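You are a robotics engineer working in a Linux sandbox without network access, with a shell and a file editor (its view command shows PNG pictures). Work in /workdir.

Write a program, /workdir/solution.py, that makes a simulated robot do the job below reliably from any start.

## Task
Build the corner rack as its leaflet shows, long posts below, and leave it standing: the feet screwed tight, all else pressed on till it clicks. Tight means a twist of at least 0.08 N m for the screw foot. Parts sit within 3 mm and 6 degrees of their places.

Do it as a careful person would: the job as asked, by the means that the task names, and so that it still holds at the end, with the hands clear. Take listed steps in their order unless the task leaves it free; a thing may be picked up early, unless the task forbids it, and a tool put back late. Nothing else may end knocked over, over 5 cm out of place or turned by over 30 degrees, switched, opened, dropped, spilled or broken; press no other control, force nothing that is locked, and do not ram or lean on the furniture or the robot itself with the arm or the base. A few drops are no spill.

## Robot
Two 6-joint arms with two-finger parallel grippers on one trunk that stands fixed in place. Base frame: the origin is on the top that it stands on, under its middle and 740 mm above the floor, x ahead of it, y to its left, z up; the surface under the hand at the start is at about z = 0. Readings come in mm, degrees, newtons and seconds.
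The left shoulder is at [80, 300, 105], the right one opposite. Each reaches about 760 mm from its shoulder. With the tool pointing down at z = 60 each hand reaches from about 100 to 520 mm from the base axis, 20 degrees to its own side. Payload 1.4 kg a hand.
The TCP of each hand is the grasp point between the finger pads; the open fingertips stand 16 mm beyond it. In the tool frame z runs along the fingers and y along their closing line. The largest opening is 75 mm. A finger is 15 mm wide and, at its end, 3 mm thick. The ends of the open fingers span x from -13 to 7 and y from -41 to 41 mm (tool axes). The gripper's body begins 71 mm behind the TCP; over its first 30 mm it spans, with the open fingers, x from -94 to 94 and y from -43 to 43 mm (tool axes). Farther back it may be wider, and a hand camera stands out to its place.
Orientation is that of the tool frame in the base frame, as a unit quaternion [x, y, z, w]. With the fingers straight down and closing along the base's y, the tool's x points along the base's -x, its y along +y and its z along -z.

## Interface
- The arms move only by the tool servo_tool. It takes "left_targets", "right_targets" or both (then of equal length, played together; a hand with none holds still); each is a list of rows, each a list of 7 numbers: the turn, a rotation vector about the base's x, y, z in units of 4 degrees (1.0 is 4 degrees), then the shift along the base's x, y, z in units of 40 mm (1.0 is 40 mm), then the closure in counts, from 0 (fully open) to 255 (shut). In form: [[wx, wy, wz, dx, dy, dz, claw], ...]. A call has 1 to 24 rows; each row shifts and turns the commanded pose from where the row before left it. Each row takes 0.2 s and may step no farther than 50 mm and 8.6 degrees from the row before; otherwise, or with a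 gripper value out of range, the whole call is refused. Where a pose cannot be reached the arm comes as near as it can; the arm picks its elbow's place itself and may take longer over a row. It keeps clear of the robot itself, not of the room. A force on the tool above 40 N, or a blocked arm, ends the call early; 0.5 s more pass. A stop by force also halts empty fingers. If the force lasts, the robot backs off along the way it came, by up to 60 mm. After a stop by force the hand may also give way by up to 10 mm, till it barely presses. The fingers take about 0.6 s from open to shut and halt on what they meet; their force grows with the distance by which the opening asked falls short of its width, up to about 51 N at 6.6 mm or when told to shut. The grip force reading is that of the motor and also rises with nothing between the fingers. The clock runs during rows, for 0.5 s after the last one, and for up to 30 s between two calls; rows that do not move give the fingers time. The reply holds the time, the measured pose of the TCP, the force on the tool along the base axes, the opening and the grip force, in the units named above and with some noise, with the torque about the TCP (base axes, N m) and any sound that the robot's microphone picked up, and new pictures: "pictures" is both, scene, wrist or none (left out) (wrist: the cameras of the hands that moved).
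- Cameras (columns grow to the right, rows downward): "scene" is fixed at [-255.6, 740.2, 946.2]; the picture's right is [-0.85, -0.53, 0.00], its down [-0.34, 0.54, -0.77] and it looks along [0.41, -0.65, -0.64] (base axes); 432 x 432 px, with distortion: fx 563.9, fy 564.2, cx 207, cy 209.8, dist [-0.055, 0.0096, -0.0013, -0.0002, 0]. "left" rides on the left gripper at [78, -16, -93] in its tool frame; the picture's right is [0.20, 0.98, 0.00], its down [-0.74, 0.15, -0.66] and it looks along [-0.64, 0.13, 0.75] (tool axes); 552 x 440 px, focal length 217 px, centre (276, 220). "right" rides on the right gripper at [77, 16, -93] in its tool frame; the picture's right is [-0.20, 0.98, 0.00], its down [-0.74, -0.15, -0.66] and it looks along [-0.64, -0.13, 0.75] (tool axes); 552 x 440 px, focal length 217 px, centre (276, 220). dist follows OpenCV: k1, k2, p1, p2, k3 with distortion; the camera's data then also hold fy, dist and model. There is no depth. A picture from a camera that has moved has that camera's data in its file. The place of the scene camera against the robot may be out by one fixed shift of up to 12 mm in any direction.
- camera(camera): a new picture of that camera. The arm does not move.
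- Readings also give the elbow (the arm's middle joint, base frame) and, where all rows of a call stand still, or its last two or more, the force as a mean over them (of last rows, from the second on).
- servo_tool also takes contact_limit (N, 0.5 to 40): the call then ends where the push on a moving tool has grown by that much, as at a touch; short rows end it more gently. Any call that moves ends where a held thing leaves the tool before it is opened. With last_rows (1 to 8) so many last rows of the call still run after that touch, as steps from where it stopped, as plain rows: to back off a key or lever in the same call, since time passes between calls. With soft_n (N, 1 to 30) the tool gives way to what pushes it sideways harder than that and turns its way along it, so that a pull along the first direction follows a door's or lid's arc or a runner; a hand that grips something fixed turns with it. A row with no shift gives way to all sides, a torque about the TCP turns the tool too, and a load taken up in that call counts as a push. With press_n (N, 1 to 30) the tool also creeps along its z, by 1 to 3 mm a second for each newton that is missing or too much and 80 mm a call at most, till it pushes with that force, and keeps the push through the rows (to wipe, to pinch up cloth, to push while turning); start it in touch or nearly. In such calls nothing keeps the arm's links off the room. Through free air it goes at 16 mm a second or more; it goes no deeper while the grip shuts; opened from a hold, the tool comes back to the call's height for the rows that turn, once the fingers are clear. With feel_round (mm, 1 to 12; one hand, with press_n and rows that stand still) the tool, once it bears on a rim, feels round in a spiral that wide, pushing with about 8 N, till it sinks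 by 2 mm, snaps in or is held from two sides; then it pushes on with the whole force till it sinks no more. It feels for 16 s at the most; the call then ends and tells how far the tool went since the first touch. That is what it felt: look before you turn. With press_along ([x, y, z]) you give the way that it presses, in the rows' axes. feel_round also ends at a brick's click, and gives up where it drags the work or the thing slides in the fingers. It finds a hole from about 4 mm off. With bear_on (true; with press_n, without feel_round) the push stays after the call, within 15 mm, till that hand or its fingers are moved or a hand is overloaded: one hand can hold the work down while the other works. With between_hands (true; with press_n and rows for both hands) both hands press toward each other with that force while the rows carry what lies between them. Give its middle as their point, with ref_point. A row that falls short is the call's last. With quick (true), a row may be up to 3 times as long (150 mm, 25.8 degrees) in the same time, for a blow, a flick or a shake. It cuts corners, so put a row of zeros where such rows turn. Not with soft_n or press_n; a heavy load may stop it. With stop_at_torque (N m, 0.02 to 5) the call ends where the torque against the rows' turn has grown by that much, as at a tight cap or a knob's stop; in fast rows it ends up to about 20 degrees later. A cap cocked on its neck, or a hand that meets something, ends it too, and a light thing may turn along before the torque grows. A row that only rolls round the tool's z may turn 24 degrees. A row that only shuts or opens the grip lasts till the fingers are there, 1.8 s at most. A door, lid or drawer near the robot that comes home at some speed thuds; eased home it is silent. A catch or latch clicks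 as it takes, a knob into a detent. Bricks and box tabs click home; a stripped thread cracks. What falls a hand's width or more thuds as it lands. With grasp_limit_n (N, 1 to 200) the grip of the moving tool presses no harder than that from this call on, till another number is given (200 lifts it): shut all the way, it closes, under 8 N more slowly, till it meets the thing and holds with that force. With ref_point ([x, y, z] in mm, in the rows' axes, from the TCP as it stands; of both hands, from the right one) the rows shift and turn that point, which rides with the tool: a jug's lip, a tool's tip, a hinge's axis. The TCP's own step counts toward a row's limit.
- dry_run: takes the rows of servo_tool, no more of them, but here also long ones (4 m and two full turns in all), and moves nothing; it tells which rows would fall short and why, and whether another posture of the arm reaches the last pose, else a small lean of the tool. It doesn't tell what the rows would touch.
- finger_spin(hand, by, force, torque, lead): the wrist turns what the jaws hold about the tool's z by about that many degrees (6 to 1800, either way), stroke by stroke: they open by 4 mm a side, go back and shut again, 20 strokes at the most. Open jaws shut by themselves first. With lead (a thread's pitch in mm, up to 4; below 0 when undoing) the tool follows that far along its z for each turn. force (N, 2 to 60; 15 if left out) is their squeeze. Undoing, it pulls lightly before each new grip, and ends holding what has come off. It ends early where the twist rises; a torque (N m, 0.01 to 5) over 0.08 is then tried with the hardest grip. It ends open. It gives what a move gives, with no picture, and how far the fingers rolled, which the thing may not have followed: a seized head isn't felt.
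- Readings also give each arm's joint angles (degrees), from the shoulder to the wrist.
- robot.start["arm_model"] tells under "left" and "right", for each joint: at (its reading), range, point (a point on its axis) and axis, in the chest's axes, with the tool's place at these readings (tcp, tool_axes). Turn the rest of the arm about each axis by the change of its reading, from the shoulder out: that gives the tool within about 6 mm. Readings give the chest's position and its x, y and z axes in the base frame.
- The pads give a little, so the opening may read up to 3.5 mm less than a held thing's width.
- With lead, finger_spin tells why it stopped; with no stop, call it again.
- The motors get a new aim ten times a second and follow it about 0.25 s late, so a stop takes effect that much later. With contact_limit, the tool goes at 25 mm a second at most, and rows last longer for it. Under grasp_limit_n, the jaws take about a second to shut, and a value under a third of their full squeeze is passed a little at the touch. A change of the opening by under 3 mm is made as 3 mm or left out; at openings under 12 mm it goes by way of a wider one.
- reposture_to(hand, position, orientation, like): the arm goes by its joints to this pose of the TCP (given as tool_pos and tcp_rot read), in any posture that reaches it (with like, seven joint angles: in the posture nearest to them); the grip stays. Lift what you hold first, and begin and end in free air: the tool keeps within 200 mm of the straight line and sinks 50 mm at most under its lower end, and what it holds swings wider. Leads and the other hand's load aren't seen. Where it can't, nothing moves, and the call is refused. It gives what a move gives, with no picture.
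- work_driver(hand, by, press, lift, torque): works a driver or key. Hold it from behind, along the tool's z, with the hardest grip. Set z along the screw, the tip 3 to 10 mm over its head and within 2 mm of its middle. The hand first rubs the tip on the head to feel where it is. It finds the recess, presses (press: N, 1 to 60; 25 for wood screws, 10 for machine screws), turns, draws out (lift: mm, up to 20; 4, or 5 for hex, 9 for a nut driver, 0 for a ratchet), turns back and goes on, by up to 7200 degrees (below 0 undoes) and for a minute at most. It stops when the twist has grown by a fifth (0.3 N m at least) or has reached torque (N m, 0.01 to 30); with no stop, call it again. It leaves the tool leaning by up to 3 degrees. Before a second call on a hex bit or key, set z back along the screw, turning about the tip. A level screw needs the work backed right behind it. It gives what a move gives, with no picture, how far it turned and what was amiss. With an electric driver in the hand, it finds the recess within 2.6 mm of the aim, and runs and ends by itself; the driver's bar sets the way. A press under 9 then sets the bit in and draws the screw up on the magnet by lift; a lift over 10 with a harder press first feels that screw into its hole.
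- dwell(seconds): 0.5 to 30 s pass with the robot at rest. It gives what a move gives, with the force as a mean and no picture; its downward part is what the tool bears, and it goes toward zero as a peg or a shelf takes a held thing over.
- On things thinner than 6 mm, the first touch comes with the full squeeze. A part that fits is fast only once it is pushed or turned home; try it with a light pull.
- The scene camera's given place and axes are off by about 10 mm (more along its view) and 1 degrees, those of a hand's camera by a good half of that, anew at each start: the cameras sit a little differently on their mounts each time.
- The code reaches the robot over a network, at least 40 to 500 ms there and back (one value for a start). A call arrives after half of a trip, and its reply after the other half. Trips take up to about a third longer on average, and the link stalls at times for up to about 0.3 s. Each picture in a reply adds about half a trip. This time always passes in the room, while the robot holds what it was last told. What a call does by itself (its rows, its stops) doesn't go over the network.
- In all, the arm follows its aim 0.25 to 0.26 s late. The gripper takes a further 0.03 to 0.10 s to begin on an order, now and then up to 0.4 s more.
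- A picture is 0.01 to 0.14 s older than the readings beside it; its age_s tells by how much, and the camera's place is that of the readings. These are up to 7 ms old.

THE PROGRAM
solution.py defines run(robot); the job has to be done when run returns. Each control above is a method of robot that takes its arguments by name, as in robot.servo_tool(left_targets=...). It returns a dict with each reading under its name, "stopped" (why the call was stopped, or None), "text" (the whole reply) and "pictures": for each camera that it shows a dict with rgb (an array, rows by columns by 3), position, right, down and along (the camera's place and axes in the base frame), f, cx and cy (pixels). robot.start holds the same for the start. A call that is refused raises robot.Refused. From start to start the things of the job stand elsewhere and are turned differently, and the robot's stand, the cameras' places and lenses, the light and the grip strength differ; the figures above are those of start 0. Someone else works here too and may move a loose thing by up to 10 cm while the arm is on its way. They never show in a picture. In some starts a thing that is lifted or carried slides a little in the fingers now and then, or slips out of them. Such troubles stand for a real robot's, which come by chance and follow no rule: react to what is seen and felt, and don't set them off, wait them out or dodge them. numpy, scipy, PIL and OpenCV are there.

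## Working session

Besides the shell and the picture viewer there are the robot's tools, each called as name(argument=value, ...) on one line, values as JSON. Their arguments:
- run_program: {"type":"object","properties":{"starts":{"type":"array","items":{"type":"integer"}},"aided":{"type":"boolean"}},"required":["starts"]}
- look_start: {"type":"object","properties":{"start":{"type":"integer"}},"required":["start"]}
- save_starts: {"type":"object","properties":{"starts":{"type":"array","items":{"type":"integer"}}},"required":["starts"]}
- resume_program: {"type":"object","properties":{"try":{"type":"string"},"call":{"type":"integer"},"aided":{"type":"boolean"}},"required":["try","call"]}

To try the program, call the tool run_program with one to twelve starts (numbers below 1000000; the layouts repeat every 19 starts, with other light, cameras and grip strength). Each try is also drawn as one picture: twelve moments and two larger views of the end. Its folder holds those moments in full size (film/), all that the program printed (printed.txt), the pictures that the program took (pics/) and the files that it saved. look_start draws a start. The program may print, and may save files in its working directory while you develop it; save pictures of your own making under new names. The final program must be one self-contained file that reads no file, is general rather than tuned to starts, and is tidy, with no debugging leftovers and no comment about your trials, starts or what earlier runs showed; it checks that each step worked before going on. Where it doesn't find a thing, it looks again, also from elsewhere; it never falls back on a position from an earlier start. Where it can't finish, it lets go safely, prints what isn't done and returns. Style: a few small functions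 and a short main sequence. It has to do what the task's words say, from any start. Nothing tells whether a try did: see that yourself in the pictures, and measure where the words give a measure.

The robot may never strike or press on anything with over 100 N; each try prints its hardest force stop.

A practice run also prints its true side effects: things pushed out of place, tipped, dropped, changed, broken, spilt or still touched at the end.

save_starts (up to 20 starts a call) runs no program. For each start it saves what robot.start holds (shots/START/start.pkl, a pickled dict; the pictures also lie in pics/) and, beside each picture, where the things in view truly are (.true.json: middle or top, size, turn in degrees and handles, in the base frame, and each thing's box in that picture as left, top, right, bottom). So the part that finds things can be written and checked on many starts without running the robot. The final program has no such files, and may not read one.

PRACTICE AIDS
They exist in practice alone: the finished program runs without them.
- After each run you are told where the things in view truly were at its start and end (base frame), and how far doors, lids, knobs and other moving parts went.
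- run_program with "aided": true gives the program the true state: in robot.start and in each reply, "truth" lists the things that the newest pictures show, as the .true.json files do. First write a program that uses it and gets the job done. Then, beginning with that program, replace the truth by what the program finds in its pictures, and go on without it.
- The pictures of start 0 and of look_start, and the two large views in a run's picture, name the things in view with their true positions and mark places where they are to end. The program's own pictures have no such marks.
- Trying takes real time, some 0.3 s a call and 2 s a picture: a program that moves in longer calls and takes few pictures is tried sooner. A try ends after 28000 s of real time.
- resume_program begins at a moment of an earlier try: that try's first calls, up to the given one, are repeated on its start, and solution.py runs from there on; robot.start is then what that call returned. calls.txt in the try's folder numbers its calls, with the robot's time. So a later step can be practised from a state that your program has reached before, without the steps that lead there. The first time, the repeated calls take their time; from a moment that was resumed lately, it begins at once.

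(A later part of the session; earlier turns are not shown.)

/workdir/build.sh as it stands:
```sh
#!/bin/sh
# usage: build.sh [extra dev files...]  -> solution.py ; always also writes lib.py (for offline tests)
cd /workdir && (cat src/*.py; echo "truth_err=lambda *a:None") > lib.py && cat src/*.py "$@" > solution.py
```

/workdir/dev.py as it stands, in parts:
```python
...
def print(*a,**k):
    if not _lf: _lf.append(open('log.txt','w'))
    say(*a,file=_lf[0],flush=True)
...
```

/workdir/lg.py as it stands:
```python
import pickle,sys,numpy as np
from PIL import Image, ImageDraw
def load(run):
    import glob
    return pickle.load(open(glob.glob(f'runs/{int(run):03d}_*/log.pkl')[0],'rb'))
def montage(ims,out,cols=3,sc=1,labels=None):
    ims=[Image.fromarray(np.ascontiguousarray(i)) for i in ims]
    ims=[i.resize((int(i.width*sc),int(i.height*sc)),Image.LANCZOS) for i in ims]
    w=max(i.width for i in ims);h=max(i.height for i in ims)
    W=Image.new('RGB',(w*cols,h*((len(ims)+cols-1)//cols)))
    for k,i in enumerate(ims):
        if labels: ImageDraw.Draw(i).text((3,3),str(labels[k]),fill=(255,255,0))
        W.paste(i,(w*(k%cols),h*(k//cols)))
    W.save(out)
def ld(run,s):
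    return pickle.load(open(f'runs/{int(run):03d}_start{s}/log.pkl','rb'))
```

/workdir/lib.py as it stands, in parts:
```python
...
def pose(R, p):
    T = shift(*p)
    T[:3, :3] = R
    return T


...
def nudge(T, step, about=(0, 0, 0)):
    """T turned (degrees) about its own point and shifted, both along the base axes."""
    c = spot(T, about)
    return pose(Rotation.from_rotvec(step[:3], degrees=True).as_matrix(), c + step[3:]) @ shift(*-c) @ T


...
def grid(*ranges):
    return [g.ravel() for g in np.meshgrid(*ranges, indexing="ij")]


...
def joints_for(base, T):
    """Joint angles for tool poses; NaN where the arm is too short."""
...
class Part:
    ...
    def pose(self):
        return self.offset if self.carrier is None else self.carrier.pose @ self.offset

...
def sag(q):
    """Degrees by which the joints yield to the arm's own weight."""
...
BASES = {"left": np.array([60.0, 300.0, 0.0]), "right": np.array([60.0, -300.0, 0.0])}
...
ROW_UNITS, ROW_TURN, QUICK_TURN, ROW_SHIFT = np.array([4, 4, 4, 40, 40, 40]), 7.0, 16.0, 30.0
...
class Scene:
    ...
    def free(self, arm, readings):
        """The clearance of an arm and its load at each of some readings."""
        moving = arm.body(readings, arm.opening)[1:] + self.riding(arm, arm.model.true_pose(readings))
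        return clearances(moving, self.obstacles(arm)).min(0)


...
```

```bash
cd /workdir; cat src/d_find.py; cat dev.py xf.py v.py seq.py tr.py | head -220
```

```text
# ---------------------------------------------------------------- finding the block and the small parts

RANDOM = np.random.default_rng(0)
VOXEL = 3.0
FLAT, STANDING, ANY_WAY = [0.2, 0.2, 4, 5, 5, 0.3], [4, 4, 4, 3, 3, 0.3], [6, 6, 6, 4, 4, 4]


def top_view(shots, xs, ys, z):
    """Tones against the table's on a level, as the median of the pictures that show each point."""
    points = np.stack(grid(xs, ys, [z]), 1)
    tones = np.ma.masked_all((len(shots), len(points), 3))
    for layer, shot in zip(tones, shots):
        seen = shot.sees(points)
        layer[seen] = sample(shot.tones, shot.project(points[seen])) - shot.arm.table_tone
    return np.ma.median(tones, axis=0).filled(0).reshape(len(xs), len(ys), 3)


def look_up(volume, low, points):
    """A voxel volume's values at points; zero outside it."""
    cells = np.rint((points - low) / VOXEL).astype(int)
    inside = ((cells >= 0) & (cells < volume.shape)).all(-1)
    return volume[tuple(np.moveaxis(cells * inside[..., None], -1, 0))] * inside


def climb(score, poses, freedom, keep=120):
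    """Improves the best of many poses by random steps. Returns them best first, with their scores."""
    poses = poses[np.argsort(-np.concatenate([score(chunk) for chunk in np.array_split(poses, 20)]))[:keep]]
    for size in np.geomspace(8, 1, 14):
        steps = RANDOM.normal(size=(16 * len(poses), 6)) * freedom * size
        steps[:len(poses)] = 0
        tried = np.tile(poses, (16, 1, 1))
        tried[:, :3, :3] = Rotation.from_rotvec(steps[:, :3], degrees=True).as_matrix() @ tried[:, :3, :3]
        tried[:, :3, 3] += steps[:, 3:]
        scores = score(tried).reshape(16, -1)
        poses = tried.reshape(16, -1, 4, 4)[scores.argmax(0), np.arange(len(poses))]
    order = np.argsort(-scores.max(0))
    return poses[order], scores.max(0)[order]


def find_block(shots):
    """The fit of the block: a rectangle that is browner than the table around it and dark at its holes."""
    low = np.array([40.0, -660, 0])
    tones = top_view(shots, np.arange(low[0], 660, VOXEL), np.arange(low[1], 100, VOXEL), BLOCK_TOP)[:, :, None]
    brown, dark = np.clip(tones @ [0.75, -1, 0], 0, 0.25), np.clip(gaussian_filter(tones @ BLACK, 1.5), 0.3, 1)
    inner, outer = [BLOCK.edges[:320:3, :3] * [1 + d / 142, 1 + d / 84, 0] for d in (-7, 9)]
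    holes = np.stack(grid(list(BLOCK_ROWS.values()), BLOCK_COLUMNS, [0]), 1)

    def score(poses):
        contrast = look_up(brown, low, place(poses, inner)) - look_up(brown, low, place(poses, outer))
        return contrast.mean(-1) + 0.3 * look_up(dark, low, place(poses, holes)).mean(-1)

    x, y, yaw = grid(np.arange(180, 520, 12), np.arange(-540, -100, 12), np.arange(0, 360, 6))
    best = climb(score, shift(x, y) @ turn(2, yaw), [0, 0, 0.4, 1, 1, 0])[0][0]
    return Fit(BLOCK, best, best_views(shots, BLOCK, best, (), 6), FLAT, spans=(6, 5, 4, 3, 2, 1.5))


def tinted(shot, tint):
    """The pixels of a part's colour, with its highlights filled in."""
    mask = (shot.tones - shot.arm.table_tone) @ tint > (0.22 if tint is BRASS else 0.6)
    return cv2.erode(cv2.dilate(mask.astype("u1"), np.ones((7, 7))), np.ones((5, 5)))


def silhouette(shot, shape, T):
    """The pixels that a shape covers, and a few more around."""
    mask = np.zeros(SIZE[::-1], "u1")
    for piece in shape.pieces:
        cv2.fillConvexPoly(mask, cv2.convexHull(np.clip(shot.project(place(T, piece)), -3000, 3000).astype("i4")), 1)
    return cv2.dilate(mask, np.ones((11, 11)))


def on_mask(shot, mask, points):
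    return look_up(mask.T, 0, shot.project(points) * VOXEL) > 0


class Cloud:
    """The voxels of a region that have a colour in the pictures that show them, known things left out."""

    def __init__(self, shots, tint, low, high, known):
        axes = [np.arange(a, b, VOXEL) for a, b in zip(low, high)]
        points, self.shots, self.low, self.size = np.stack(grid(*axes), 1), shots, np.array(low), list(map(len, axes))
        votes = np.array([on_mask(s, tinted(s, tint), points) for s in shots])
        self.likely = votes.sum(0) >= 2
        self.points, self.votes = points[self.likely], votes[:, self.likely]
        self.seen = np.array([s.sees(self.points, known) for s in shots])
        for shape, T in known:
            if shape.tint is tint:
                self.remove(shape, T)

    def remove(self, shape, T):
        self.seen &= ~np.array([on_mask(s, silhouette(s, shape, T), self.points) for s in self.shots])

    def search(self, shape):
        """Distinct poses at which a shape fills the cloud, best first."""
        share = np.clip(2 * (self.votes & self.seen).sum(0) / (self.seen.sum(0) + 1.0) - 0.7, 0, 1)
        if (share > 0.3).sum() < 10:
            return []
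        volume, count = np.zeros(self.size), 40000
        volume.ravel()[self.likely] = share
        core = shape.middle + RANDOM.uniform(-1, 1, (8000, 3)) * shape.half
        core, volume = core[shape.distance(core) < -1.5][:60], gaussian_filter(volume, 0.7)
        yaw, tilt = RANDOM.uniform(0, 360, (2, count))
        poses = shift(*RANDOM.choice(self.points[share > 0.3], count).T) @ turn(2, yaw) @ turn(1, tilt)
        poses, scores = climb(lambda T: look_up(volume, self.low, place(T, core - shape.middle)).mean(-1),
                              poses @ shift(*(shape.middle - RANDOM.choice(core, count)).T), [2, 2, 2, 0.6, 0.6, 0.6])
        found = []
        for T in poses[scores > 0.15] @ shift(*-shape.middle):
            if all(shape.distance(place(inv(other) @ T, core)).mean() > 1 for other in found):
                found.append(T)
        return found[:4]


def rested(shape, T):
    """A pose that nearly touches the table, brought down onto it."""
    lowest = place(T, shape.skin)[:, 2].min()
    return shift(z=-lowest * (lowest < 3.5)) @ T


def best_views(shots, shape, T, blockers, count):
    """The pictures that show the most of a part, and largest."""
    points = place(T, shape.skin[::len(shape.skin) // 30 + 1])
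    worth = [s.sees(points, blockers).mean() / norm(s.camera[:3, 3] - points.mean(0)) for s in shots]
    return [shots[k] for k in np.argsort(worth)[::-1][:count]]


def find_loose(shape, cloud, blockers):
    """The fit of the best match of a shape in a cloud, or None."""
    fits = []
    for T in cloud.search(shape):
        views, guesses, doubt = best_views(cloud.shots, shape, T, blockers, 4), [T], ANY_WAY
        if shape in (FOOT, FINIAL):
            ways = [np.eye(4), turn(0, 180), *turn(2, np.arange(0, 360, 30)) @ turn(1, 90)]
            guesses = [rested(shape, shift(*spot(T, shape.middle)) @ way @ shift(*-shape.middle)) for way in ways]
            doubt = [1, 1, 15, 4, 4, 3]
        fit = max((Fit(shape, guess, views, doubt, blockers, (4, 3, 2, 1.5)) for guess in guesses), key=lambda f: f.quality)
        fits.append(Fit(shape, fit.pose, views, doubt, blockers))
        if fits[-1].quality > 0.62:
            break
    return max((f for f in fits if f.quality > 0.42 and f.hits > 40), key=lambda f: f.quality, default=None)


def solid(corners):
    return Shape([corners], 500), np.eye(4)


TABLE = solid(box((-300, 900), (-900, 900), (-100, 0)))


def find_fixtures(shots, trays):
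    """The wall on the right, the leaflet, the ground of the kit beyond the trays and the robot's stand."""
    xs, ys = np.arange(80, 640, 2.0), np.arange(-660, 120, 2.0)
    pale = top_view(shots, xs, ys, 0) @ BRASS < -0.1
    table_edge = ys[(pale[xs < 200].mean(0) > 0.5) & (ys < -430)].max(initial=-660)
    foot = xs[(pale[:, np.abs(ys + 140) < 100].mean(1) > 0.7) & (xs > 520)].min(initial=620) - 3
    sheet = ys[(pale[np.abs(xs - foot - 12) < 6].mean(0) < 0.5) & (ys < -140)].max(initial=-660) - 4
    kit = max(place(T, TRAY.skin)[:, 1].max() for T in trays.values()) + 25
    return [solid(box((-300, 900), (-900, table_edge - 2), (0, 900))),
            solid(np.vstack([box((foot, 760), (sheet, 700), [0]), box((foot + 165, 760), (sheet, 700), [330])])),
            solid(box((130, 700), (kit, 700), (0, 60))), solid(barrel((55, 0), (55, 700))),
            *[solid(box((-40, 100), (y - 105, y + 105), (0, 20))) for y in (-300, 300)],
            *[solid(barrel((55, 0), (55, 150), centre=(60, y))) for y in (-300, 300)]]


# ======== DEV
import pickle as _pk, time as _t, traceback as _tb
np.set_printoptions(precision=1,suppress=True,linewidth=200)
say=print; _lf=[]
def print(*a,**k):
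    if not _lf: _lf.append(open('log.txt','w'))
    say(*a,file=_lf[0],flush=True)
class Rec:
    def __init__(s,robot):
        s._r=robot; s.start=robot.start; s.Refused=robot.Refused; s.log=[dict(robot.start,call='start',kw={})]
    def __getattr__(s,n):
        def f(**kw):
            r=getattr(s._r,n)(**kw); s.log.append(dict(r,call=n,kw=kw))
            odd={k[:70]:str(v)[:70] for k,v in r.items() if not k.startswith(('left_','right_','chest','truth','pictures','text','right joints','left joints','time','stopped in','stops so','taken')) and v is not None}
            if odd: print('   #',len(s.log)-1,odd)
            return r
        return f
    def save(s): _pk.dump(s.log,open('log.pkl','wb'))
_rb=[]
def truth_err(part,T):
    ts=[t for r in (_rb[0].log[-6:] if _rb else []) for t in r.get('truth') or [] if all(w in t['name'] for w in part.name.split())]
    if not ts: return None
    c=spot(T,(5.5,0,25) if part.shape is RAIL else part.shape.middle); t=min(ts,key=lambda t:norm(c-t['centre']))
    return ','.join('%.0f'%v for v in c-t['centre'])
def run(robot):
    robot=Rec(robot); _rb.append(robot); t0=_t.time()
    try: experiment(robot)
    except Exception as e: print(_tb.format_exc()); say('EXC',repr(e),[f.name for f in _tb.extract_tb(e.__traceback__)][2:])
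    say('calls',len(robot.log),'real %.0f'%(_t.time()-t0)); robot.save()
_first_stock=first_stock
def first_stock(link):
    for st in globals().get('STOCKS',[]):
        if max(np.abs(a.reading-d['home']).max() for a,d in zip(link.arms,st['arms']))<0.08:
            sc=restore(link,st)
            for a in link.arms: a.aim=a.reading; a.follow([polar(a,*RAISED),polar(a,*PARKED)])
            return sc
    return _first_stock(link)
class X:
    def __init__(s,robot):
        s.robot=robot
        if 'STATE' in globals():
            st=dict(robot.start) if 'left_tool_pos' in robot.start else robot.dwell(seconds=0.5); p=dict(right=[1,0,0],down=[0,1,0],along=[0,0,1],position=[0,0,0]); robot.start=dict(st,pictures=dict(left=p,right=p))
            s.link=Link(robot); s.L,s.R=s.link.arms; s.scene=restore(s.link,STATE)
        else: s.link=Link(robot); s.L,s.R=s.link.arms; s.scene=first_stock(s.link)
    def now(s,*ns):
        r=s.robot.camera(camera='scene'); return [t for t in r.get('truth',[]) if any(n in t['name'] for n in ns)]
    def show(s,tag,a,*ns,zmin=-1):
        print(len(s.robot.log)-1,tag,a.pose[:3,3],'w',a.opening,'F',a.read('ft_force'),a.read('ft_torque'),' '.join('%d,%d,%d/%d/%d'%(*t['centre'],t['yaw'],t['tilt']) for t in s.now(*ns) if t['centre'][2]>zmin) if ns else '')
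    def mark(s,tag):
        sc=s.scene; idx=lambda c: None if c is None else c.name if isinstance(c,Arm) else sc.parts.index(c)
        names={id(v):k for k,v in globals().items() if isinstance(v,Shape)}
        st=dict(arms=[dict(home=a.model.home,mount=a.model.given_mount,errors=a.model.errors,aim=a.aim,claw=a.claw,tone=a.table_tone) for a in s.link.arms],
                parts=[(p.name,names[id(p.shape)],idx(p.carrier),p.offset,p.fitted,p.fast) for p in sc.parts],fixtures=[f[0].pieces[0] for f in sc.fixtures])
        _pk.dump(st,open(f'state_{tag}.pkl','wb')); print('MARK',tag,'call',len(s.robot.log)-1); say(tag,len(s.robot.log)-1,end='; ')
def restore(link,st):
    for a,d in zip(link.arms,st['arms']):
        a.model=Calibration(a.base,d['home'],d['mount'],d['errors']); a.aim,a.claw,a.table_tone=d['aim'],d['claw'],d['tone']
    sc=Scene(link.arms); sc.fixtures=[solid(c) for c in st['fixtures'] if c[:,2].min()>-50]
    for n,sh,c,T,f,*g in st['parts']: sc.parts.append(Part(n,globals()[sh],T)); sc.parts[-1].seat=T if f else None; sc.parts[-1].fast=g[0] if g else f
    for p,(n,sh,c,T,f,*g) in zip(sc.parts,st['parts']): p.carrier=None if c is None else [a for a in link.arms if a.name==c][0] if isinstance(c,str) else sc.parts[c]
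    return sc
def experiment(robot):
    x=X(robot); sc=x.scene; steps=leaflet(sc); n=sum(p.fast for p in sc.parts); n+=n>3 or lean(sc.the('grey tray').pose)<90
    if 'STATE' not in globals(): x.mark('stock')
    for k,step in list(enumerate(steps))[n:globals().get('UPTO',99)]:
        print('STEP',k,step[0],'call',len(robot.log)-1,'t',x.link.state['time']); persist(sc,*step[1:]); x.mark(k)
    say('DONE')
# usage: v.py run start [fromstep [tostep]] [-a]  compact log view; hides good measures unless -a
import sys,re
a=[x for x in sys.argv[1:] if x[0]!='-']; al='-a' in sys.argv
lo=int(a[2]) if len(a)>2 else -1; hi=int(a[3]) if len(a)>3 else 99; step=-1; fn=[]
for l in open(f'runs/{int(a[0]):03d}_start{a[1]}/log.txt'):
    l=l.rstrip()
    if l.startswith('STEP'): step=int(l.split()[1])
    if not lo<=step<=hi or l.startswith(('MARK','Traceback','<run_path>')): continue
    m=re.match(r'  File .* in (\S+)',l)
    if m: fn.append(m[1]); continue
    if fn and l.startswith('    ') and not l.startswith(('      down','      push')): continue
    if fn: print('   TB',' '.join(fn)); fn=[]
    m=re.match(r'   measure .* q([\d.]+) h\d+ \[(.*)\] err (.*)',l)
    if m and not al:
        e=max(abs(float(v)) for v in m[3].split(',')) if m[3]!='None' else 0
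        if float(m[1])>0.6 and e<=2 and max(abs(float(v)) for v in m[2].split())<4: continue
    if not al and (re.match(r'\s+\d{4} 0\.',l) or 'snap' in l): continue
    print(re.sub(r'np\.float64|[\']','',re.sub(r' +',' ',l)).replace('[ ','[')[:210])
if fn: print('   TB',' '.join(fn))
# usage: seq.py run start from to
import sys; from lg import *; import numpy as np
np.set_printoptions(precision=1,suppress=True,linewidth=200)
run,st,a,b=map(int,sys.argv[1:5]); L=ld(run,st)
for k in range(a,min(b+1,len(L))):
    r=L[k]; kw=r['kw']
    if r['call']=='camera': print(k,'camera',kw['camera']); continue
    h='left' if 'left_targets' in kw else 'right'; rows=np.array(kw.get(h+'_targets',[[0]*7]))
    o='right' if h=='left' else 'left'
    print(k,h[0],len(rows),rows[:,3:6].sum(0)*40,int(rows[-1,6]),'pos',np.array(r[h+'_tool_pos']),'F',np.array(r[h+'_ft_force']),'w',r[h+'_gripper_width'],'| oF',np.array(r[o+'_ft_force']),np.array(r[o+'_tool_pos']))
# usage: tr.py run start from to name...   truth of named things at camera calls
import sys; from lg import *
run,st,a,b=map(int,sys.argv[1:5]); L=ld(run,st); last=None
for k in range(a,min(b+1,len(L))):
    t=[t for t in L[k].get('truth') or [] if any(n in t['name'] for n in sys.argv[5:])]
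    s=' | '.join('%s %.1f,%.1f,%.1f y%.0f t%.0f'%(x['name'][:5],*x['centre'],x['yaw'],x['tilt']) for x in t)
    if L[k]['call']=='camera' and s!=last: print(k,L[k]['kw']['camera'],s); last=s
```

```bash
cd /workdir; python3 v.py 31 12 0 3 -a | cut -c1-170 | grep -v "^ measure grey tray q0.[789]" | head -70; python3 - <<'E'
from lg import *
L=ld(31,12)
for k in (240,241,443,444,507,508,509,520):
    for j in range(k,k-12,-1):
        t=L[j].get('truth')
        if t and any('foot' in x['name'] for x in t):
            print(k,j,[(x['name'][:9],[round(v,1) for v in x['centre']],x['tilt']) for x in t if 'foot' in x['name'] or 'grey' in x['name']]); break
E
```

```text
STEP 0 foot call 2 t 4.4
 measure foot q0.61 h40 [0.5 0.6 0.2 -0.1 -0.6 -0. ] err -0,-1,-1
 gripped foot at 26.5 of 27.2 [-0. -0. -0.1 0.2 -0. 0.9]
 measure foot q0.62 h40 [10.8 1.6 -2.5 -0.2 0.8 -0.2] err -0,-1,-2
 together foot [(0, r, 0.58, 38, -0,2,-3), (0, l, 0.77, 24, -0,-0,-3), (1, r, 0.75, 157, 1,-0,-0), (1, l, 0.88, 371, -1,1,-3)]
 [0.1 1.8 0. -0.7 -0.2 -0.5 -0.1 -0.5 -0. 2. 2.7 -1.1 0.9 0.6 0.2 -0.2 -0.9 -2.8] 9.0
 down 5.0 [-0.3 -0.6 -0.3 1.8 -1.8 11.6] [-0.4, 2.1, 3.6]
 2175 0.13 1.16 [-1.9 -0.4 -3.7]
 2190 0.19 1.22 [-2.3 -1.2 -4. ]
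STEP 1 foot call 108 t 221.7
 relocate grey tray right [370.9 -62.3 15. ] [395. -59.5 15. ] [7.8 7.3 7.2 6.4 6.8]
 gripped grey tray at 26.0 of 27.2 [0.2 -0.1 0.1 0.8 0.1 0.5]
 measure grey tray q0.69 h209 [-0.4 0.3 0.1 -0.1 -0.1 -0.5] err 1,2,1
 down -7.0 [-0.3 -0.6 0.1 0.8 -2.2 -0.5] [3.8, 4.0, 3.8]
 measure grey tray q0.63 h218 [-0. -0.2 0.3 -1.3 -2.9 -0.2] err -0,-0,-0
 measure foot q0.76 h51 [0.8 0.9 0.2 -0.1 -0.3 -0. ] err 1,-0,-1
 gripped foot at 26.6 of 27.2 [-0.1 -0.3 -0.3 0.9 0.3 1. ]
 measure foot q0.59 h37 [3.5 -0. 0.2 0.2 0.1 -0.6] err 0,-1,-2
 together foot [(0, r, 0.6, 38, -2,3,-3), (0, l, 0.72, 13, -0,0,-2), (1, r, 0.78, 272, -0,-0,1), (1, l, 0.62, 185, 0,-1,24)]
 [0.3 -14.7 0.1 1.8 -0.2 2.1 -0.1 -0.6 1.1 0.7 1.7 0.3 0. 0. 0. 0. 0. 0. ] 4.6
 down -1.0 [-0.2 -0.6 0.2 1.1 0.2 5.5] [1.4, 1.2, 3.9]
 2295 0.16 1.86 [-1.6 -0.9 -6.8]
 2310 0.36 3.28 [-2.4 -0.3 -6.9]
STEP 2 foot call 241 t 488.0
 relocate grey tray right [390. -68.4 15. ] [401.9 -59.7 15. ] [10.2 12.2 13.5 9.9 10. ]
 gripped grey tray at 26.0 of 27.2 [0. 0.2 0.2 -0.4 0.6 0.8]
 measure grey tray q0.53 h81 [0.2 -0.5 0.2 3.1 1. 0.2] err -0,-0,-0
 measure grey tray q0.64 h98 [0.8 -0.8 -0.5 -0.4 0.1 -0.6] err 1,-0,-1
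 down -7.0 [-0.9 -0.2 0.1 -2.9 -5.4 -0. ] [3.8, 3.2, 6.2]
 measure foot q0.66 h44 [-0.6 -5.3 -5.2 -1.1 -0.5 0.1] err -1,-1,-1
 gripped foot at 26.5 of 27.2 [-0. -0.1 0.2 1. -0.2 0.6]
 measure foot q0.58 h41 [-0.1 3.5 -0.1 0.2 0.3 -0.4] err -2,-1,-1
 together foot [(0, r, 0.61, 36, 3,4,-7), (0, l, 0.63, 29, 0,0,-4), (1, r, 0.88, 105, -0,1,0), (1, l, 0.77, 162, -1,3,-4)]
 [0.5 -3.3 -0. -1.2 -0.3 0.4 0.1 -0.3 0.2 -1.2 2.2 -0.7 0.6 1.3 -0.6 -0.2 1.2 -2.9] 8.4
 down 2.0 [0. -0. -0. -1.2 -0.7 10.4] [3.5, 2.6, 7.0]
 2040 0.13 2.85 [-2.9 -5.5 -6.3]
 2115 0.14 2.53 [-6.1 -8.4 -7.3]
 2130 0.26 3.36 [-9.2 -8.2 -7.3]
 2145 0.43 3.98 [-13.7 -6.9 -7.2]
STEP 3 turning the grey tray over call 444 t 890.3
 site 380 -100 45 9.6 26.1 [(3.9, 9.0), (3.5, inf), (1.6, 30.5), (3.9, 10.2), (3.7, 10.2), (inf, 10.1)]
 handover 1.1745930800983548 1.4941383746865375 [322.4 -26.2 199.7] [0.2 1. 0. ] 0.15645122599365724
 gripped grey tray at 26.7 of 27.2 [0.1 -0.7 0.1 3.1 1.5 3.4]
 measure grey tray q0.50 h163 [-0.7 2.9 -1.1 -4.4 2.4 0.4] err -1,1,2
 measure grey tray q0.60 h274 [0.8 1.8 -0.1 2. -2.7 -1.3] err 1,-1,0
 gripped grey tray at 3.1 of 2.5 [0.3 0.5 0.2 1.1 1.1 -0.2]
 down -4.0 [-0.9 -0.1 -0. -1. -1.3 2.8] [2.1, -2.1, 0.8]
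240 240 [('grey corn', [389.0, -69.0, 15.0], 180), ('screw foo', [474.0, -29.0, 32.0], 180), ('screw foo', [340.0, -150.0, 32.0], 180), ('screw foo', [277.0, -354.0, 23.0], 180)]
241 241 [('grey corn', [389.0, -69.0, 15.0], 180), ('screw foo', [474.0, -29.0, 32.0], 180), ('screw foo', [340.0, -150.0, 32.0], 180), ('screw foo', [277.0, -354.0, 23.0], 180)]
443 443 [('grey corn', [410.0, -51.0, 15.0], 180), ('screw foo', [335.0, 6.0, 32.0], 180), ('screw foo', [505.0, -56.0, 32.0], 180), ('screw foo', [389.0, -110.0, 36.0], 180)]
444 444 [('grey corn', [410.0, -51.0, 15.0], 180), ('screw foo', [335.0, 6.0, 32.0], 180), ('screw foo', [505.0, -56.0, 32.0], 180), ('screw foo', [389.0, -110.0, 36.0], 180)]
507 507 [('grey corn', [382.0, -99.0, 33.0], 2), ('screw foo', [465.0, -144.0, 15.0], 2), ('screw foo', [336.0, -16.0, 15.0], 2), ('screw foo', [337.0, -144.0, 15.0], 2)]
508 508 [('grey corn', [382.0, -99.0, 33.0], 2), ('screw foo', [465.0, -144.0, 15.0], 2), ('screw foo', [336.0, -16.0, 15.0], 2), ('screw foo', [337.0, -144.0, 15.0], 2)]
509 509 [('grey corn', [382.0, -99.0, 33.0], 2), ('screw foo', [465.0, -144.0, 15.0], 2), ('screw foo', [336.0, -16.0, 15.0], 2), ('screw foo', [337.0, -144.0, 15.0], 2)]
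520 520 [('grey corn', [382.0, -99.0, 33.0], 2), ('screw foo', [465.0, -144.0, 15.0], 2), ('screw foo', [336.0, -16.0, 15.0], 2), ('screw foo', [337.0, -144.0, 15.0], 2)]
```

```bash
cd /workdir; python3 - <<'E'
from lg import *
import numpy as np
np.set_printoptions(precision=2,suppress=True,linewidth=200)
L=ld(31,12); last=None
for k in range(275,445):
    r=L[k]
    if r['call']=='camera':
        t=r.get('truth'); print(k,'cam',r['kw']['camera'],[(x['name'][:4],[round(v) for v in x['centre']],x['yaw'],x['tilt']) for x in t if 'grey' in x['name'] or 'foot' in x['name'] and abs(x['centre'][1]+110)<30]); continue
    rows=r['kw'].get('right_targets')
    if rows and k>290 and len(rows)>2 and abs(np.array(rows)[:,2].sum())>10 and np.array(rows)[:,2].sum()<0 or k>425: print(k,'R',round(np.array(rows)[:,2].sum()*4) if rows else None,np.array(r['right_tool_pos']),r['right_ft_torque'][2],r['right_gripper_width'],'L',np.array(r['left_tool_pos']),np.array(r['left_ft_force']))
E
```

```text
295 cam right [('grey', [401, -66, 15], -28.0, 180), ('scre', [494, -84, 32], -63.0, 180)]
296 R -129 [ 309.6 -302.3  197.7] 0.02 41.0 L [312.7 299.6 196.4] [-0.3 -1.3 -0.2]
298 cam right [('grey', [401, -66, 15], -28.0, 180), ('scre', [494, -84, 32], -63.0, 180)]
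305 cam right [('grey', [401, -66, 15], -28.0, 180), ('scre', [494, -84, 32], -63.0, 180)]
308 cam left [('grey', [401, -66, 15], -28.0, 180), ('scre', [494, -84, 32], -63.0, 180)]
312 cam right [('grey', [401, -66, 15], -28.0, 180), ('scre', [494, -84, 32], -63.0, 180), ('scre', [368, -129, 54], -24.0, 174)]
313 cam left [('grey', [401, -66, 15], -28.0, 180), ('scre', [494, -84, 32], -63.0, 180), ('scre', [368, -129, 54], -24.0, 174)]
335 R -74 [ 368.6 -117.3   62.5] 0.1 26.3 L [358.2 -16.1  38.8] [-0.4  0.8 10.5]
338 R -75 [ 346.7 -115.9   45.1] 0.43 25.8 L [358.5 -16.9  39. ] [-0.9 -0.9 10.3]
341 R -75 [ 344.8 -117.5   44.7] 0.53 25.9 L [359.1 -17.4  39.1] [ 1.4 -1.   9. ]
343 cam right [('grey', [404, -65, 15], -26.0, 180), ('scre', [376, -122, 42], -159.0, 180)]
345 R -75 [ 350.  -115.8   45.4] 0.41 26.2 L [359.6 -17.7  39.5] [ 2.  -0.7  9.7]
348 R -75 [ 351.3 -115.    45.4] 0.48 25.8 L [359.2 -17.9  39. ] [ 0.9 -0.5 10. ]
351 R -75 [ 345.8 -118.6   45. ] 0.64 26.7 L [360.3 -18.7  40.3] [ 0.3 -0.3 10.6]
353 cam right [('grey', [405, -63, 15], -25.0, 180), ('scre', [378, -120, 42], 118.0, 180)]
355 R -75 [ 370.4 -114.6   47.1] 0.07 27.2 L [359.4 -17.   38.5] [ 0.9 -1.1  9.9]
358 R -75 [ 371.9 -114.6   46.7] 0.1 26.7 L [359.4 -17.   38.5] [ 0.7 -0.6  9.7]
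361 R -75 [ 373.1 -114.7   47.1] 0.07 27.2 L [359.4 -17.   38.5] [ 1.5 -0.9 10.6]
363 cam right [('grey', [405, -63, 15], -25.0, 180), ('scre', [378, -120, 41], -100.0, 180)]
365 R -75 [ 348.6 -116.2   45.3] 0.46 26.3 L [359.7 -18.2  39.1] [ 1.6 -0.2  9.8]
368 R -75 [ 350.9 -114.6   45.2] 0.55 25.9 L [359.3 -17.6  38.4] [ 1.3 -2.   9.9]
371 R -75 [ 350.5 -114.3   45.1] 0.42 26.2 L [360.  -18.1  39.1] [ 2.  -1.2  9. ]
373 cam right [('grey', [408, -59, 15], -23.0, 180), ('scre', [383, -117, 40], -170.0, 180)]
375 R -75 [ 375.2 -111.3   46.8] 0.09 26.7 L [359.7 -16.9  38.2] [ 0.7 -1.9  8.8]
378 R -75 [ 352.8 -114.8   46.2] 0.56 26.6 L [360.5 -18.4  39.9] [1.4 0.2 9. ]
381 R -75 [ 359.3 -109.3   45.9] 0.39 25.3 L [359.8 -17.3  38.6] [3.3 0.  9.1]
383 cam right [('grey', [412, -54, 15], -20.0, 180), ('scre', [390, -114, 40], 78.0, 180)]
385 R -75 [ 363.6 -107.6   46.9] 0.2 25.5 L [361.1 -16.8  39. ] [ 2.5 -1.3  8.8]
388 R -75 [ 384.1 -107.3   47. ] 0.04 26.7 L [360.9 -16.   38.1] [ 0.8 -1.4  9.9]
391 R -75 [ 383.6 -107.2   47.1] 0.08 27.2 L [360.8 -16.1  38.1] [ 1.2 -0.4  9.4]
393 cam right [('grey', [412, -53, 15], -19.0, 180), ('scre', [392, -113, 39], -104.0, 180)]
395 R -75 [ 360.9 -110.7   46.8] 0.27 26.6 L [361.4 -17.4  39.6] [ 2.7 -1.   9.5]
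398 R -75 [ 384.7 -108.1   47.1] 0.12 27.2 L [361.5 -15.4  38. ] [ 2.  -1.6  9.6]
401 R -75 [ 385.5 -108.    47.1] 0.07 26.7 L [361.4 -15.4  38. ] [ 1.9 -1.1  8.9]
403 cam right [('grey', [412, -54, 15], -20.0, 180), ('scre', [390, -113, 38], 62.0, 180)]
405 R -75 [ 383.2 -107.8   47.1] 0.05 27.3 L [361.2 -15.6  38. ] [ 1.4 -0.7  9.3]
408 R -75 [ 365.5 -108.3   47. ] 0.13 26.5 L [361.5 -16.4  38.7] [ 2.4 -1.9  8.3]
411 R -75 [ 359.4 -110.7   46. ] 0.48 26.3 L [362.2 -16.8  39.5] [ 2.1 -0.3 10.2]
413 cam right [('grey', [414, -52, 15], -19.0, 180), ('scre', [393, -111, 37], -104.0, 180)]
415 R -75 [ 373.1 -105.8   46.9] 0.14 26.6 L [361.5 -15.7  38.2] [ 3.  -0.8  8.8]
418 R -75 [ 386.8 -107.4   47.1] 0.07 26.7 L [361.3 -15.5  38. ] [ 2.5 -0.6  9.9]
421 R -45 [ 384.7 -109.2   46.1] 0.09 27.3 L [361.2 -15.5  38. ] [ 1.9 -0.3  9.4]
425 cam right [('grey', [413, -53, 15], -20.0, 180), ('scre', [391, -112, 36], 48.0, 180)]
426 R 0 [ 386.4 -110.2   46.4] -0.03 26.7 L [361.1 -15.5  38. ] [ 3.3 -1.   9. ]
427 R -15 [ 385.9 -110.8   45.9] 0.13 26.7 L [361.1 -15.5  38. ] [ 1.3 -0.7  9.7]
428 R -15 [ 385.  -110.1   45.9] 0.03 26.7 L [361.1 -15.5  38. ] [ 2.7 -1.1 10.6]
429 R -15 [ 384.7 -109.3   46.2] 0.07 26.7 L [361.1 -15.5  38. ] [ 2.7 -1.   9.3]
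430 R -15 [ 384.6 -108.2   46.8] 0.08 26.7 L [361.1 -15.6  38. ] [ 1.2 -1.2  8.4]
431 R -15 [ 384.7 -106.9   46.8] 0.1 26.7 L [361.  -15.6  38. ] [ 2.1 -1.7  9.3]
432 R 75 [ 387.6 -111.7   46.3] -0.01 41.7 L [360.9 -15.5  37.9] [ 1.6 -0.9  9.5]
433 R 0 [ 384.7 -112.8   45.3] -0.02 26.9 L [360.9 -15.6  37.9] [ 1.6 -1.1  9. ]
434 R -15 [ 382.6 -113.7   44.6] 0.14 26.7 L [360.9 -15.6  37.9] [ 1.9 -1.1  9.6]
435 R -15 [ 379.5 -113.9   44.7] 0.26 26.5 L [360.9 -15.6  37.9] [ 2.4 -0.3 10.7]
436 R -15 [ 375.  -112.8   44.8] 0.43 26.6 L [360.8 -15.9  37.9] [ 1.7 -0.6 10.8]
437 R 4 [ 373.9 -113.5   44.9] 0.05 26.6 L [360.8 -15.9  37.9] [ 1.8 -1.1  9.3]
438 R 0 [ 373.6 -113.1   45.3] 0.02 40.6 L [360.8 -15.8  37.9] [ 2.6 -1.  10.1]
439 R -2 [ 372.9 -119.4   74.6] 0.02 40.6 L [360.8 -15.8  37.9] [ 1.8 -0.9 10.5]
440 R None [ 373.  -119.8   74.4] 0.04 40.6 L [363.  -17.5  41.7] [-0.7  1.   0.6]
441 R None [ 373.1 -119.8   74.5] 0.02 40.6 L [363.  -17.5  41.7] [-0.1  0.2  1. ]
442 R None [ 373.1 -119.8   74.5] 0.0 40.6 L [343.5   3.8  59.1] [ 1.4 -2.3 -0.3]
443 R -18 [ 308.9 -306.2  197.9] -0.03 40.6 L [343.4   3.8  59. ] [ 1.9 -1.3 -1.1]
444 R None [ 308.8 -306.8  197.9] -0.01 40.6 L [313.2 301.2 194. ] [ 0.   0.  -0.6]
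```

```bash
cd /workdir; python3 - <<'E'
from lg import *
import numpy as np
np.set_printoptions(precision=2,suppress=True,linewidth=200)
L=ld(31,12); last=None
for k in list(range(333,346))+list(range(353,360)):
    r=L[k]
    if r['call']=='camera': continue
    rows=np.array(r['kw'].get('right_targets'))
    print(k,len(rows),rows[:,:3].sum(0)*4,rows[:,3:6].sum(0)*40,np.array(r['right_tool_pos']),np.array(r['right_joint angles'])[[0,1,3,4,5,6]],np.array(r['right_ft_force']),r['right_ft_torque'],r['right_gripper_width'],r['right_grip_force'])
E
python3 - <<'E'
import sys; sys.path.insert(0,'/workdir')
import os; os.chdir('/workdir')
from lg import *
import cv2, numpy as np
L=ld(31,12)
ims=[L[k]['pictures'][L[k]['kw']['camera']]['rgb'] for k in (312,313,343,353)]
cv2.imwrite('/tmp/m.png',np.vstack([np.hstack(ims[:2]),np.hstack(ims[2:])])[...,::-1])
E
```

```text
333 3 [ 0. -0.  0.] [ 0.05  0.05 -3.02] [ 367.2 -117.8   62.6] [ 32.9  25.4  87.1  64.3  87.9 -26.9] [2.2 1.9 4.9] [-0.04, 0.1, -0.01] 26.5 54.1
334 3 [ 0. -0.  0.] [ 0.05  0.05 -3.02] [ 367.  -117.4   62.3] [ 32.9  25.4  87.1  64.2  87.9 -26.9] [3.5 2.6 7. ] [-0.07, 0.15, 0.02] 26.5 54.0
335 6 [ -0.13   2.78 -73.73] [ 0.39 -4.02 -1.44] [ 368.6 -117.3   62.5] [25.7 24.1 89.3 63.  88.8 38.9] [2.7 3.1 7.1] [-0.3, 0.06, 0.1] 26.3 53.9
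336 9 [-1.2  -3.42 74.92] [-0.95  3.48 -5.61] [ 369.8 -117.1   47. ] [ 33.2  26.3  89.4  60.9  88.6 -27.6] [1.6 0.2 0.1] [0.02, -0.04, 0.0] 42.3 0.1
337 6 [-0. -0.  0.] [0. 0. 0.] [ 365.8 -119.7   44.3] [ 33.2  26.3  90.1  61.1  88.6 -27.9] [2.4 0.5 0.2] [0.02, 0.16, -0.01] 26.9 11.0
338 6 [  0.84   3.   -74.94] [ 0.85 -3.48 -5.51] [ 346.7 -115.9   45.1] [26.7 25.2 92.5 63.  86.9 37. ] [-0.1  3.9  3.4] [-0.37, 0.09, 0.43] 25.8 14.1
339 10 [-1.2  -3.42 74.92] [-0.85  3.48  5.51] [ 365.6 -119.9   43.3] [ 33.1  26.5  90.1  61.1  88.5 -27.4] [ 3.   0.8 -1.1] [0.0, 0.03, -0.04] 41.9 0.0
340 6 [-0. -0.  0.] [0. 0. 0.] [ 367.5 -121.6   43.3] [ 33.2  26.5  90.1  61.   89.4 -27.8] [ 2.6 -1.  -0.4] [0.0, 0.05, -0.03] 26.6 13.3
341 6 [  0.84   3.   -74.94] [ 0.85 -3.48 -5.51] [ 344.8 -117.5   44.7] [26.7 25.6 92.1 63.9 86.9 36.1] [-1.8  3.4  4.3] [-0.31, 0.15, 0.53] 25.9 9.1
342 10 [-1.2  -3.42 74.92] [-0.85  3.48  5.51] [ 366.7 -118.6   42.7] [ 33.2  26.5  90.   60.8  88.5 -27.5] [2.  0.9 1.9] [0.0, 0.05, -0.03] 41.9 0.0
344 6 [-0.   -0.01 -0.29] [4.98 0.58 0.18] [ 370.6 -120.1   44.8] [ 32.9  26.9  89.   61.4  89.  -28.1] [-1.9 -1.4  0.3] [-0.01, -0.04, 0.0] 26.7 10.5
345 6 [  0.85   3.   -74.94] [ 0.82 -3.46 -5.63] [ 350.  -115.8   45.4] [26.4 26.4 90.8 64.2 86.7 37. ] [0.  4.3 3.3] [-0.24, 0.15, 0.41] 26.2 7.7
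354 6 [ 0.   -0.    0.04] [2.19 1.52 0.19] [ 372.7 -118.    46.3] [ 32.8  27.6  87.8  62.   88.6 -28. ] [ 0.8 -0.2  0.7] [0.06, 0.1, -0.03] 27.2 13.8
355 6 [  0.85   3.01 -74.94] [ 0.81 -3.45 -5.71] [ 370.4 -114.6   47.1] [25.5 26.7 89.3 61.7 87.7 38.2] [1.9 2.2 4.3] [-0.04, 0.04, 0.07] 27.2 14.0
356 10 [-1.23 -3.43 74.92] [-0.81  3.45  5.71] [ 376.2 -115.1   46.4] [ 32.7  27.8  87.2  61.6  88.3 -27.6] [3.4 2.6 1.4] [0.03, -0.02, -0.04] 42.1 0.1
357 6 [ 0. -0.  0.] [0. 0. 0.] [ 373.3 -117.2   46.5] [ 32.8  27.5  87.8  61.9  88.5 -27.9] [0.  0.  0.2] [-0.03, -0.05, -0.04] 26.7 10.9
358 6 [  0.85   3.01 -74.94] [ 0.81 -3.45 -5.71] [ 371.9 -114.6   46.7] [25.5 26.9 89.  61.7 88.1 38.3] [-1.4  0.9  3.5] [0.01, -0.02, 0.1] 26.7 11.5
359 10 [-1.23 -3.43 74.92] [-0.81  3.45  5.71] [ 375.7 -115.5   46.6] [ 32.8  27.6  87.5  61.4  88.5 -27.6] [-3.3 -2.  -0.2] [0.01, -0.06, -0.04] 41.7 0.1
```

View /tmp/m.png

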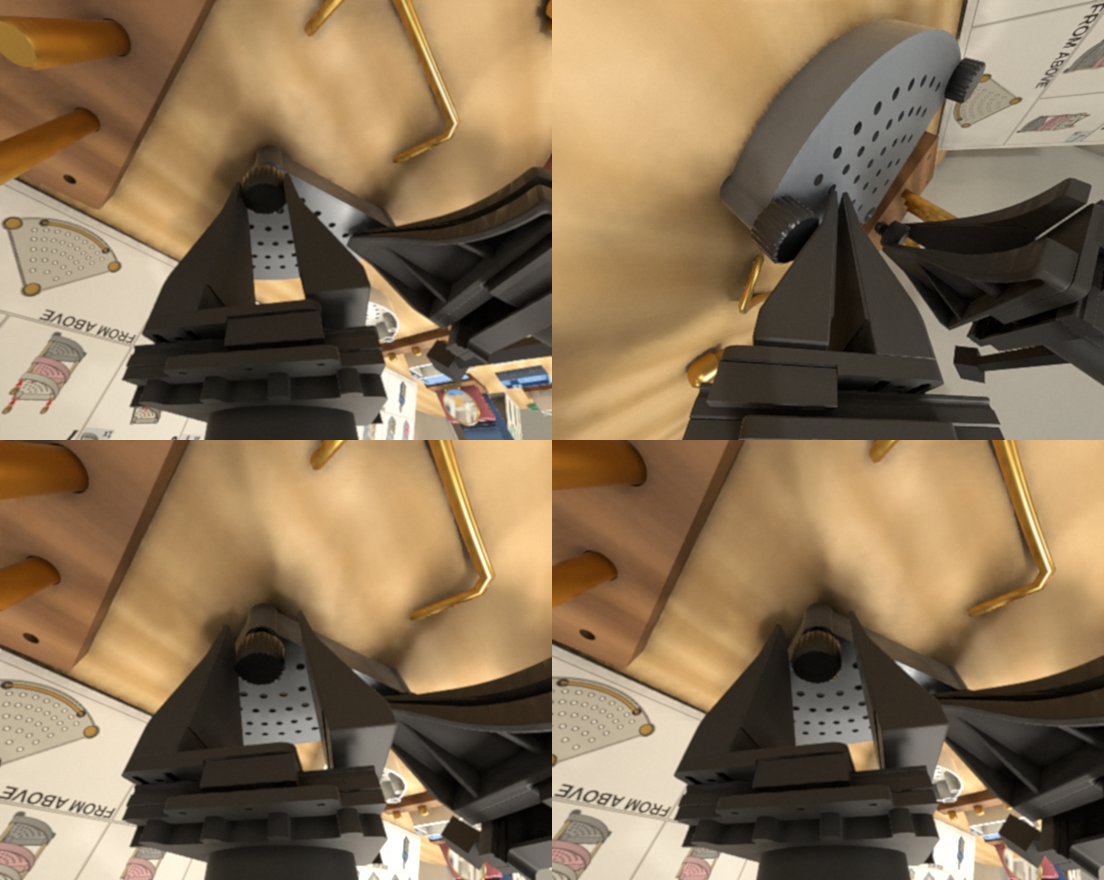

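```bash
cd /workdir; cat lg.py | head -20; cat > fr.py <<'E'
# lead (aim - reading) per joint against gravity torque and last direction
import sys; from lg import *; from lib import *
np.set_printoptions(precision=2,suppress=True,linewidth=200)
def rp(r,h): return pose(Rotation.from_quat(r[h+'_tcp_rot']).as_matrix(),r[h+'_tool_pos'])
def data(run,st):
    L=ld(run,st); out={h:[] for h in BASES}
    aim={h:rp(L[0],h) for h in BASES}; q={h:joints_for(BASES[h],aim[h]) for h in BASES}; sg={h:np.zeros(6) for h in BASES}
    for k,r in enumerate(L[1:],1):
        if r['call']!='servo_tool': continue
        for h in BASES:
            rows=r['kw'].get(h+'_targets')
            if rows is None: continue
            path=[aim[h]]
            for row in rows: path.append(nudge(path[-1],np.array(row[:6])*ROW_UNITS))
            a=joints_for(BASES[h],np.array(path)); aim[h]=path[-1]; qn=joints_for(BASES[h],rp(r,h))
            for j in range(6):
                d=a[-1,j]-a[:,j]; big=np.flatnonzero(np.abs(d)>1.5)
                sg[h][j]=np.sign(d[big[-1]]) if len(big) and np.all(d[big[-1]:]*np.sign(d[big[-1]])>-0.02) else 0
            out[h].append(np.r_[k,a[-1],qn,q[h],sg[h],r[h+'_gripper_width'],rows[-1][6],r[h+'_ft_force'],len(rows)]); q[h]=qn
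        if r['stopped']:
            for h in BASES: aim[h]=rp(r,h)
    return {h:np.array(v) for h,v in out.items()}
def torques(q):
    import lib; s=lib.SAG; lib.SAG=np.ones(6); t=sag(q); lib.SAG=s; return t
if __name__=='__main__':
  for st in map(int,sys.argv[2:]):
    D=data(int(sys.argv[1]),st); pickle.dump(D,open(f'cache/fr_{sys.argv[1]}_{st}.pkl','wb'))
    for h,d in D.items():
        a,q,s=d[:,1:7],d[:,7:13],d[:,19:25]; free=(d[:,26]<250); t=torques(q); print(st,h,free.sum())
        for j in range(6):
            m=free&(s[:,j]!=0); A=np.c_[np.ones(m.sum()),t[m,j],s[m,j],s[m,j]*np.abs(t[m,j])]; y=(a-q)[m,j]; w=np.ones(len(y))
            for _ in range(10):
                c=np.linalg.lstsq(A*w[:,None],y*w,rcond=None)[0]; e=y-A@c; w=1/np.sqrt(1+(e/0.1)**2)
            print('  ',j,m.sum(),c,'mad %.3f p90 %.2f'%(np.median(np.abs(e)),np.percentile(np.abs(e),90)),'torque',np.percentile(t[m,j],[10,90]))
E
./build.sh >/dev/null; python3 fr.py 31 0 12
```

```text
import pickle,sys,numpy as np
from PIL import Image, ImageDraw
def load(run):
    import glob
    return pickle.load(open(glob.glob(f'runs/{int(run):03d}_*/log.pkl')[0],'rb'))
def montage(ims,out,cols=3,sc=1,labels=None):
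    ims=[Image.fromarray(np.ascontiguousarray(i)) for i in ims]
    ims=[i.resize((int(i.width*sc),int(i.height*sc)),Image.LANCZOS) for i in ims]
    w=max(i.width for i in ims);h=max(i.height for i in ims)
    W=Image.new('RGB',(w*cols,h*((len(ims)+cols-1)//cols)))
    for k,i in enumerate(ims):
        if labels: ImageDraw.Draw(i).text((3,3),str(labels[k]),fill=(255,255,0))
        W.paste(i,(w*(k%cols),h*(k//cols)))
    W.save(out)
def ld(run,s):
    return pickle.load(open(f'runs/{int(run):03d}_start{s}/log.pkl','rb'))
0 left 124
   0 65 [-0.06  0.    0.38  0.  ] mad 0.228 p90 0.63 torque [0. 0.]
   1 73 [ 1.49 -0.15  0.2   0.03] mad 0.535 p90 2.33 torque [3.7  8.14]
   2 78 [ 13.8   -2.83 -11.12   2.25] mad 1.112 p90 3.59 torque [5.19 5.9 ]
   3 93 [-1.29  3.42 -0.23  2.7 ] mad 1.270 p90 7.37 torque [0.53 1.15]
   4 64 [ 1.09 16.33 -0.47 17.16] mad 0.772 p90 1.64 torque [-0.22  0.03]
   5 84 [-0.12  0.    0.45  0.  ] mad 0.418 p90 6.14 torque [0. 0.]
0 right 306
   0 137 [-0.64  0.    0.42  0.  ] mad 0.388 p90 1.07 torque [0. 0.]
   1 146 [-0.21 -0.01  0.18  0.03] mad 0.285 p90 0.99 torque [2.51 8.15]
   2 164 [ 4.75 -0.73 -8.14  1.53] mad 0.452 p90 1.38 torque [4.9  5.66]
   3 166 [-0.14 -1.17  0.13  0.22] mad 0.324 p90 0.96 torque [0.   0.76]
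   4 95 [-0.42 -0.54  0.18  0.5 ] mad 0.391 p90 0.86 torque [-0.04  0.28]
   5 145 [0.17 0.   0.54 0.  ] mad 0.410 p90 1.23 torque [0. 0.]
12 left 162
   0 114 [-0.37  0.    0.21  0.  ] mad 0.259 p90 0.57 torque [0. 0.]
   1 122 [ 0.07 -0.   -0.06  0.06] mad 0.218 p90 0.50 torque [1.6 8.5]
   2 123 [ 1.09 -0.18  1.6  -0.24] mad 0.237 p90 0.66 torque [4.94 5.78]
   3 124 [-0.2   0.32  0.17  0.28] mad 0.207 p90 0.57 torque [-0.03  1.  ]
   4 105 [-0.01 11.54  0.09 12.56] mad 0.153 p90 0.42 torque [-0.19  0.12]
   5 117 [-0.41  0.    0.25  0.  ] mad 0.339 p90 0.77 torque [0. 0.]
12 right 596
   0 222 [ 0.96  0.   -0.62  0.  ] mad 0.349 p90 1.55 torque [0. 0.]
   1 332 [-0.23  0.24 -1.35  0.31] mad 0.341 p90 1.34 torque [ 3.38 11.01]
   2 395 [-21.92   3.43  22.84  -3.92] mad 0.700 p90 2.60 torque [4.97 5.67]
   3 232 [ 1.61 -1.02  0.67 -0.66] mad 0.622 p90 1.91 torque [0.05 0.82]
   4 137 [ 0.55 -0.4   0.09  2.01] mad 0.298 p90 0.81 torque [-0.14  0.23]
   5 250 [1.96 0.   0.74 0.  ] mad 0.750 p90 1.77 torque [0. 0.]
```

```bash
cd /workdir; python3 - <<'E'
import pickle,numpy as np
import matplotlib; matplotlib.use('Agg'); import matplotlib.pyplot as plt
fig,ax=plt.subplots(6,2,figsize=(16,11))
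for c,(st,h) in enumerate([(0,'right'),(12,'right')]):
    d=pickle.load(open(f'cache/fr_31_{st}.pkl','rb'))[h]; a,q,s=d[:,1:7],d[:,7:13],d[:,19:25]; free=d[:,26]<250
    for j in range(6):
        for sg,col in ((1,'r'),(-1,'b'),(0,'0.6')):
            m=free&(s[:,j]==sg); ax[j,c].plot(d[m,0],(a-q)[m,j],'.',color=col,ms=4)
        ax[j,c].set_ylim(-4,4); ax[j,c].grid()
plt.tight_layout(); plt.savefig('/tmp/m.png',dpi=80)
E
```

```text
Traceback (most recent call last):
  File "<stdin>", line 2, in <module>
ModuleNotFoundError: No module named 'matplotlib'
```

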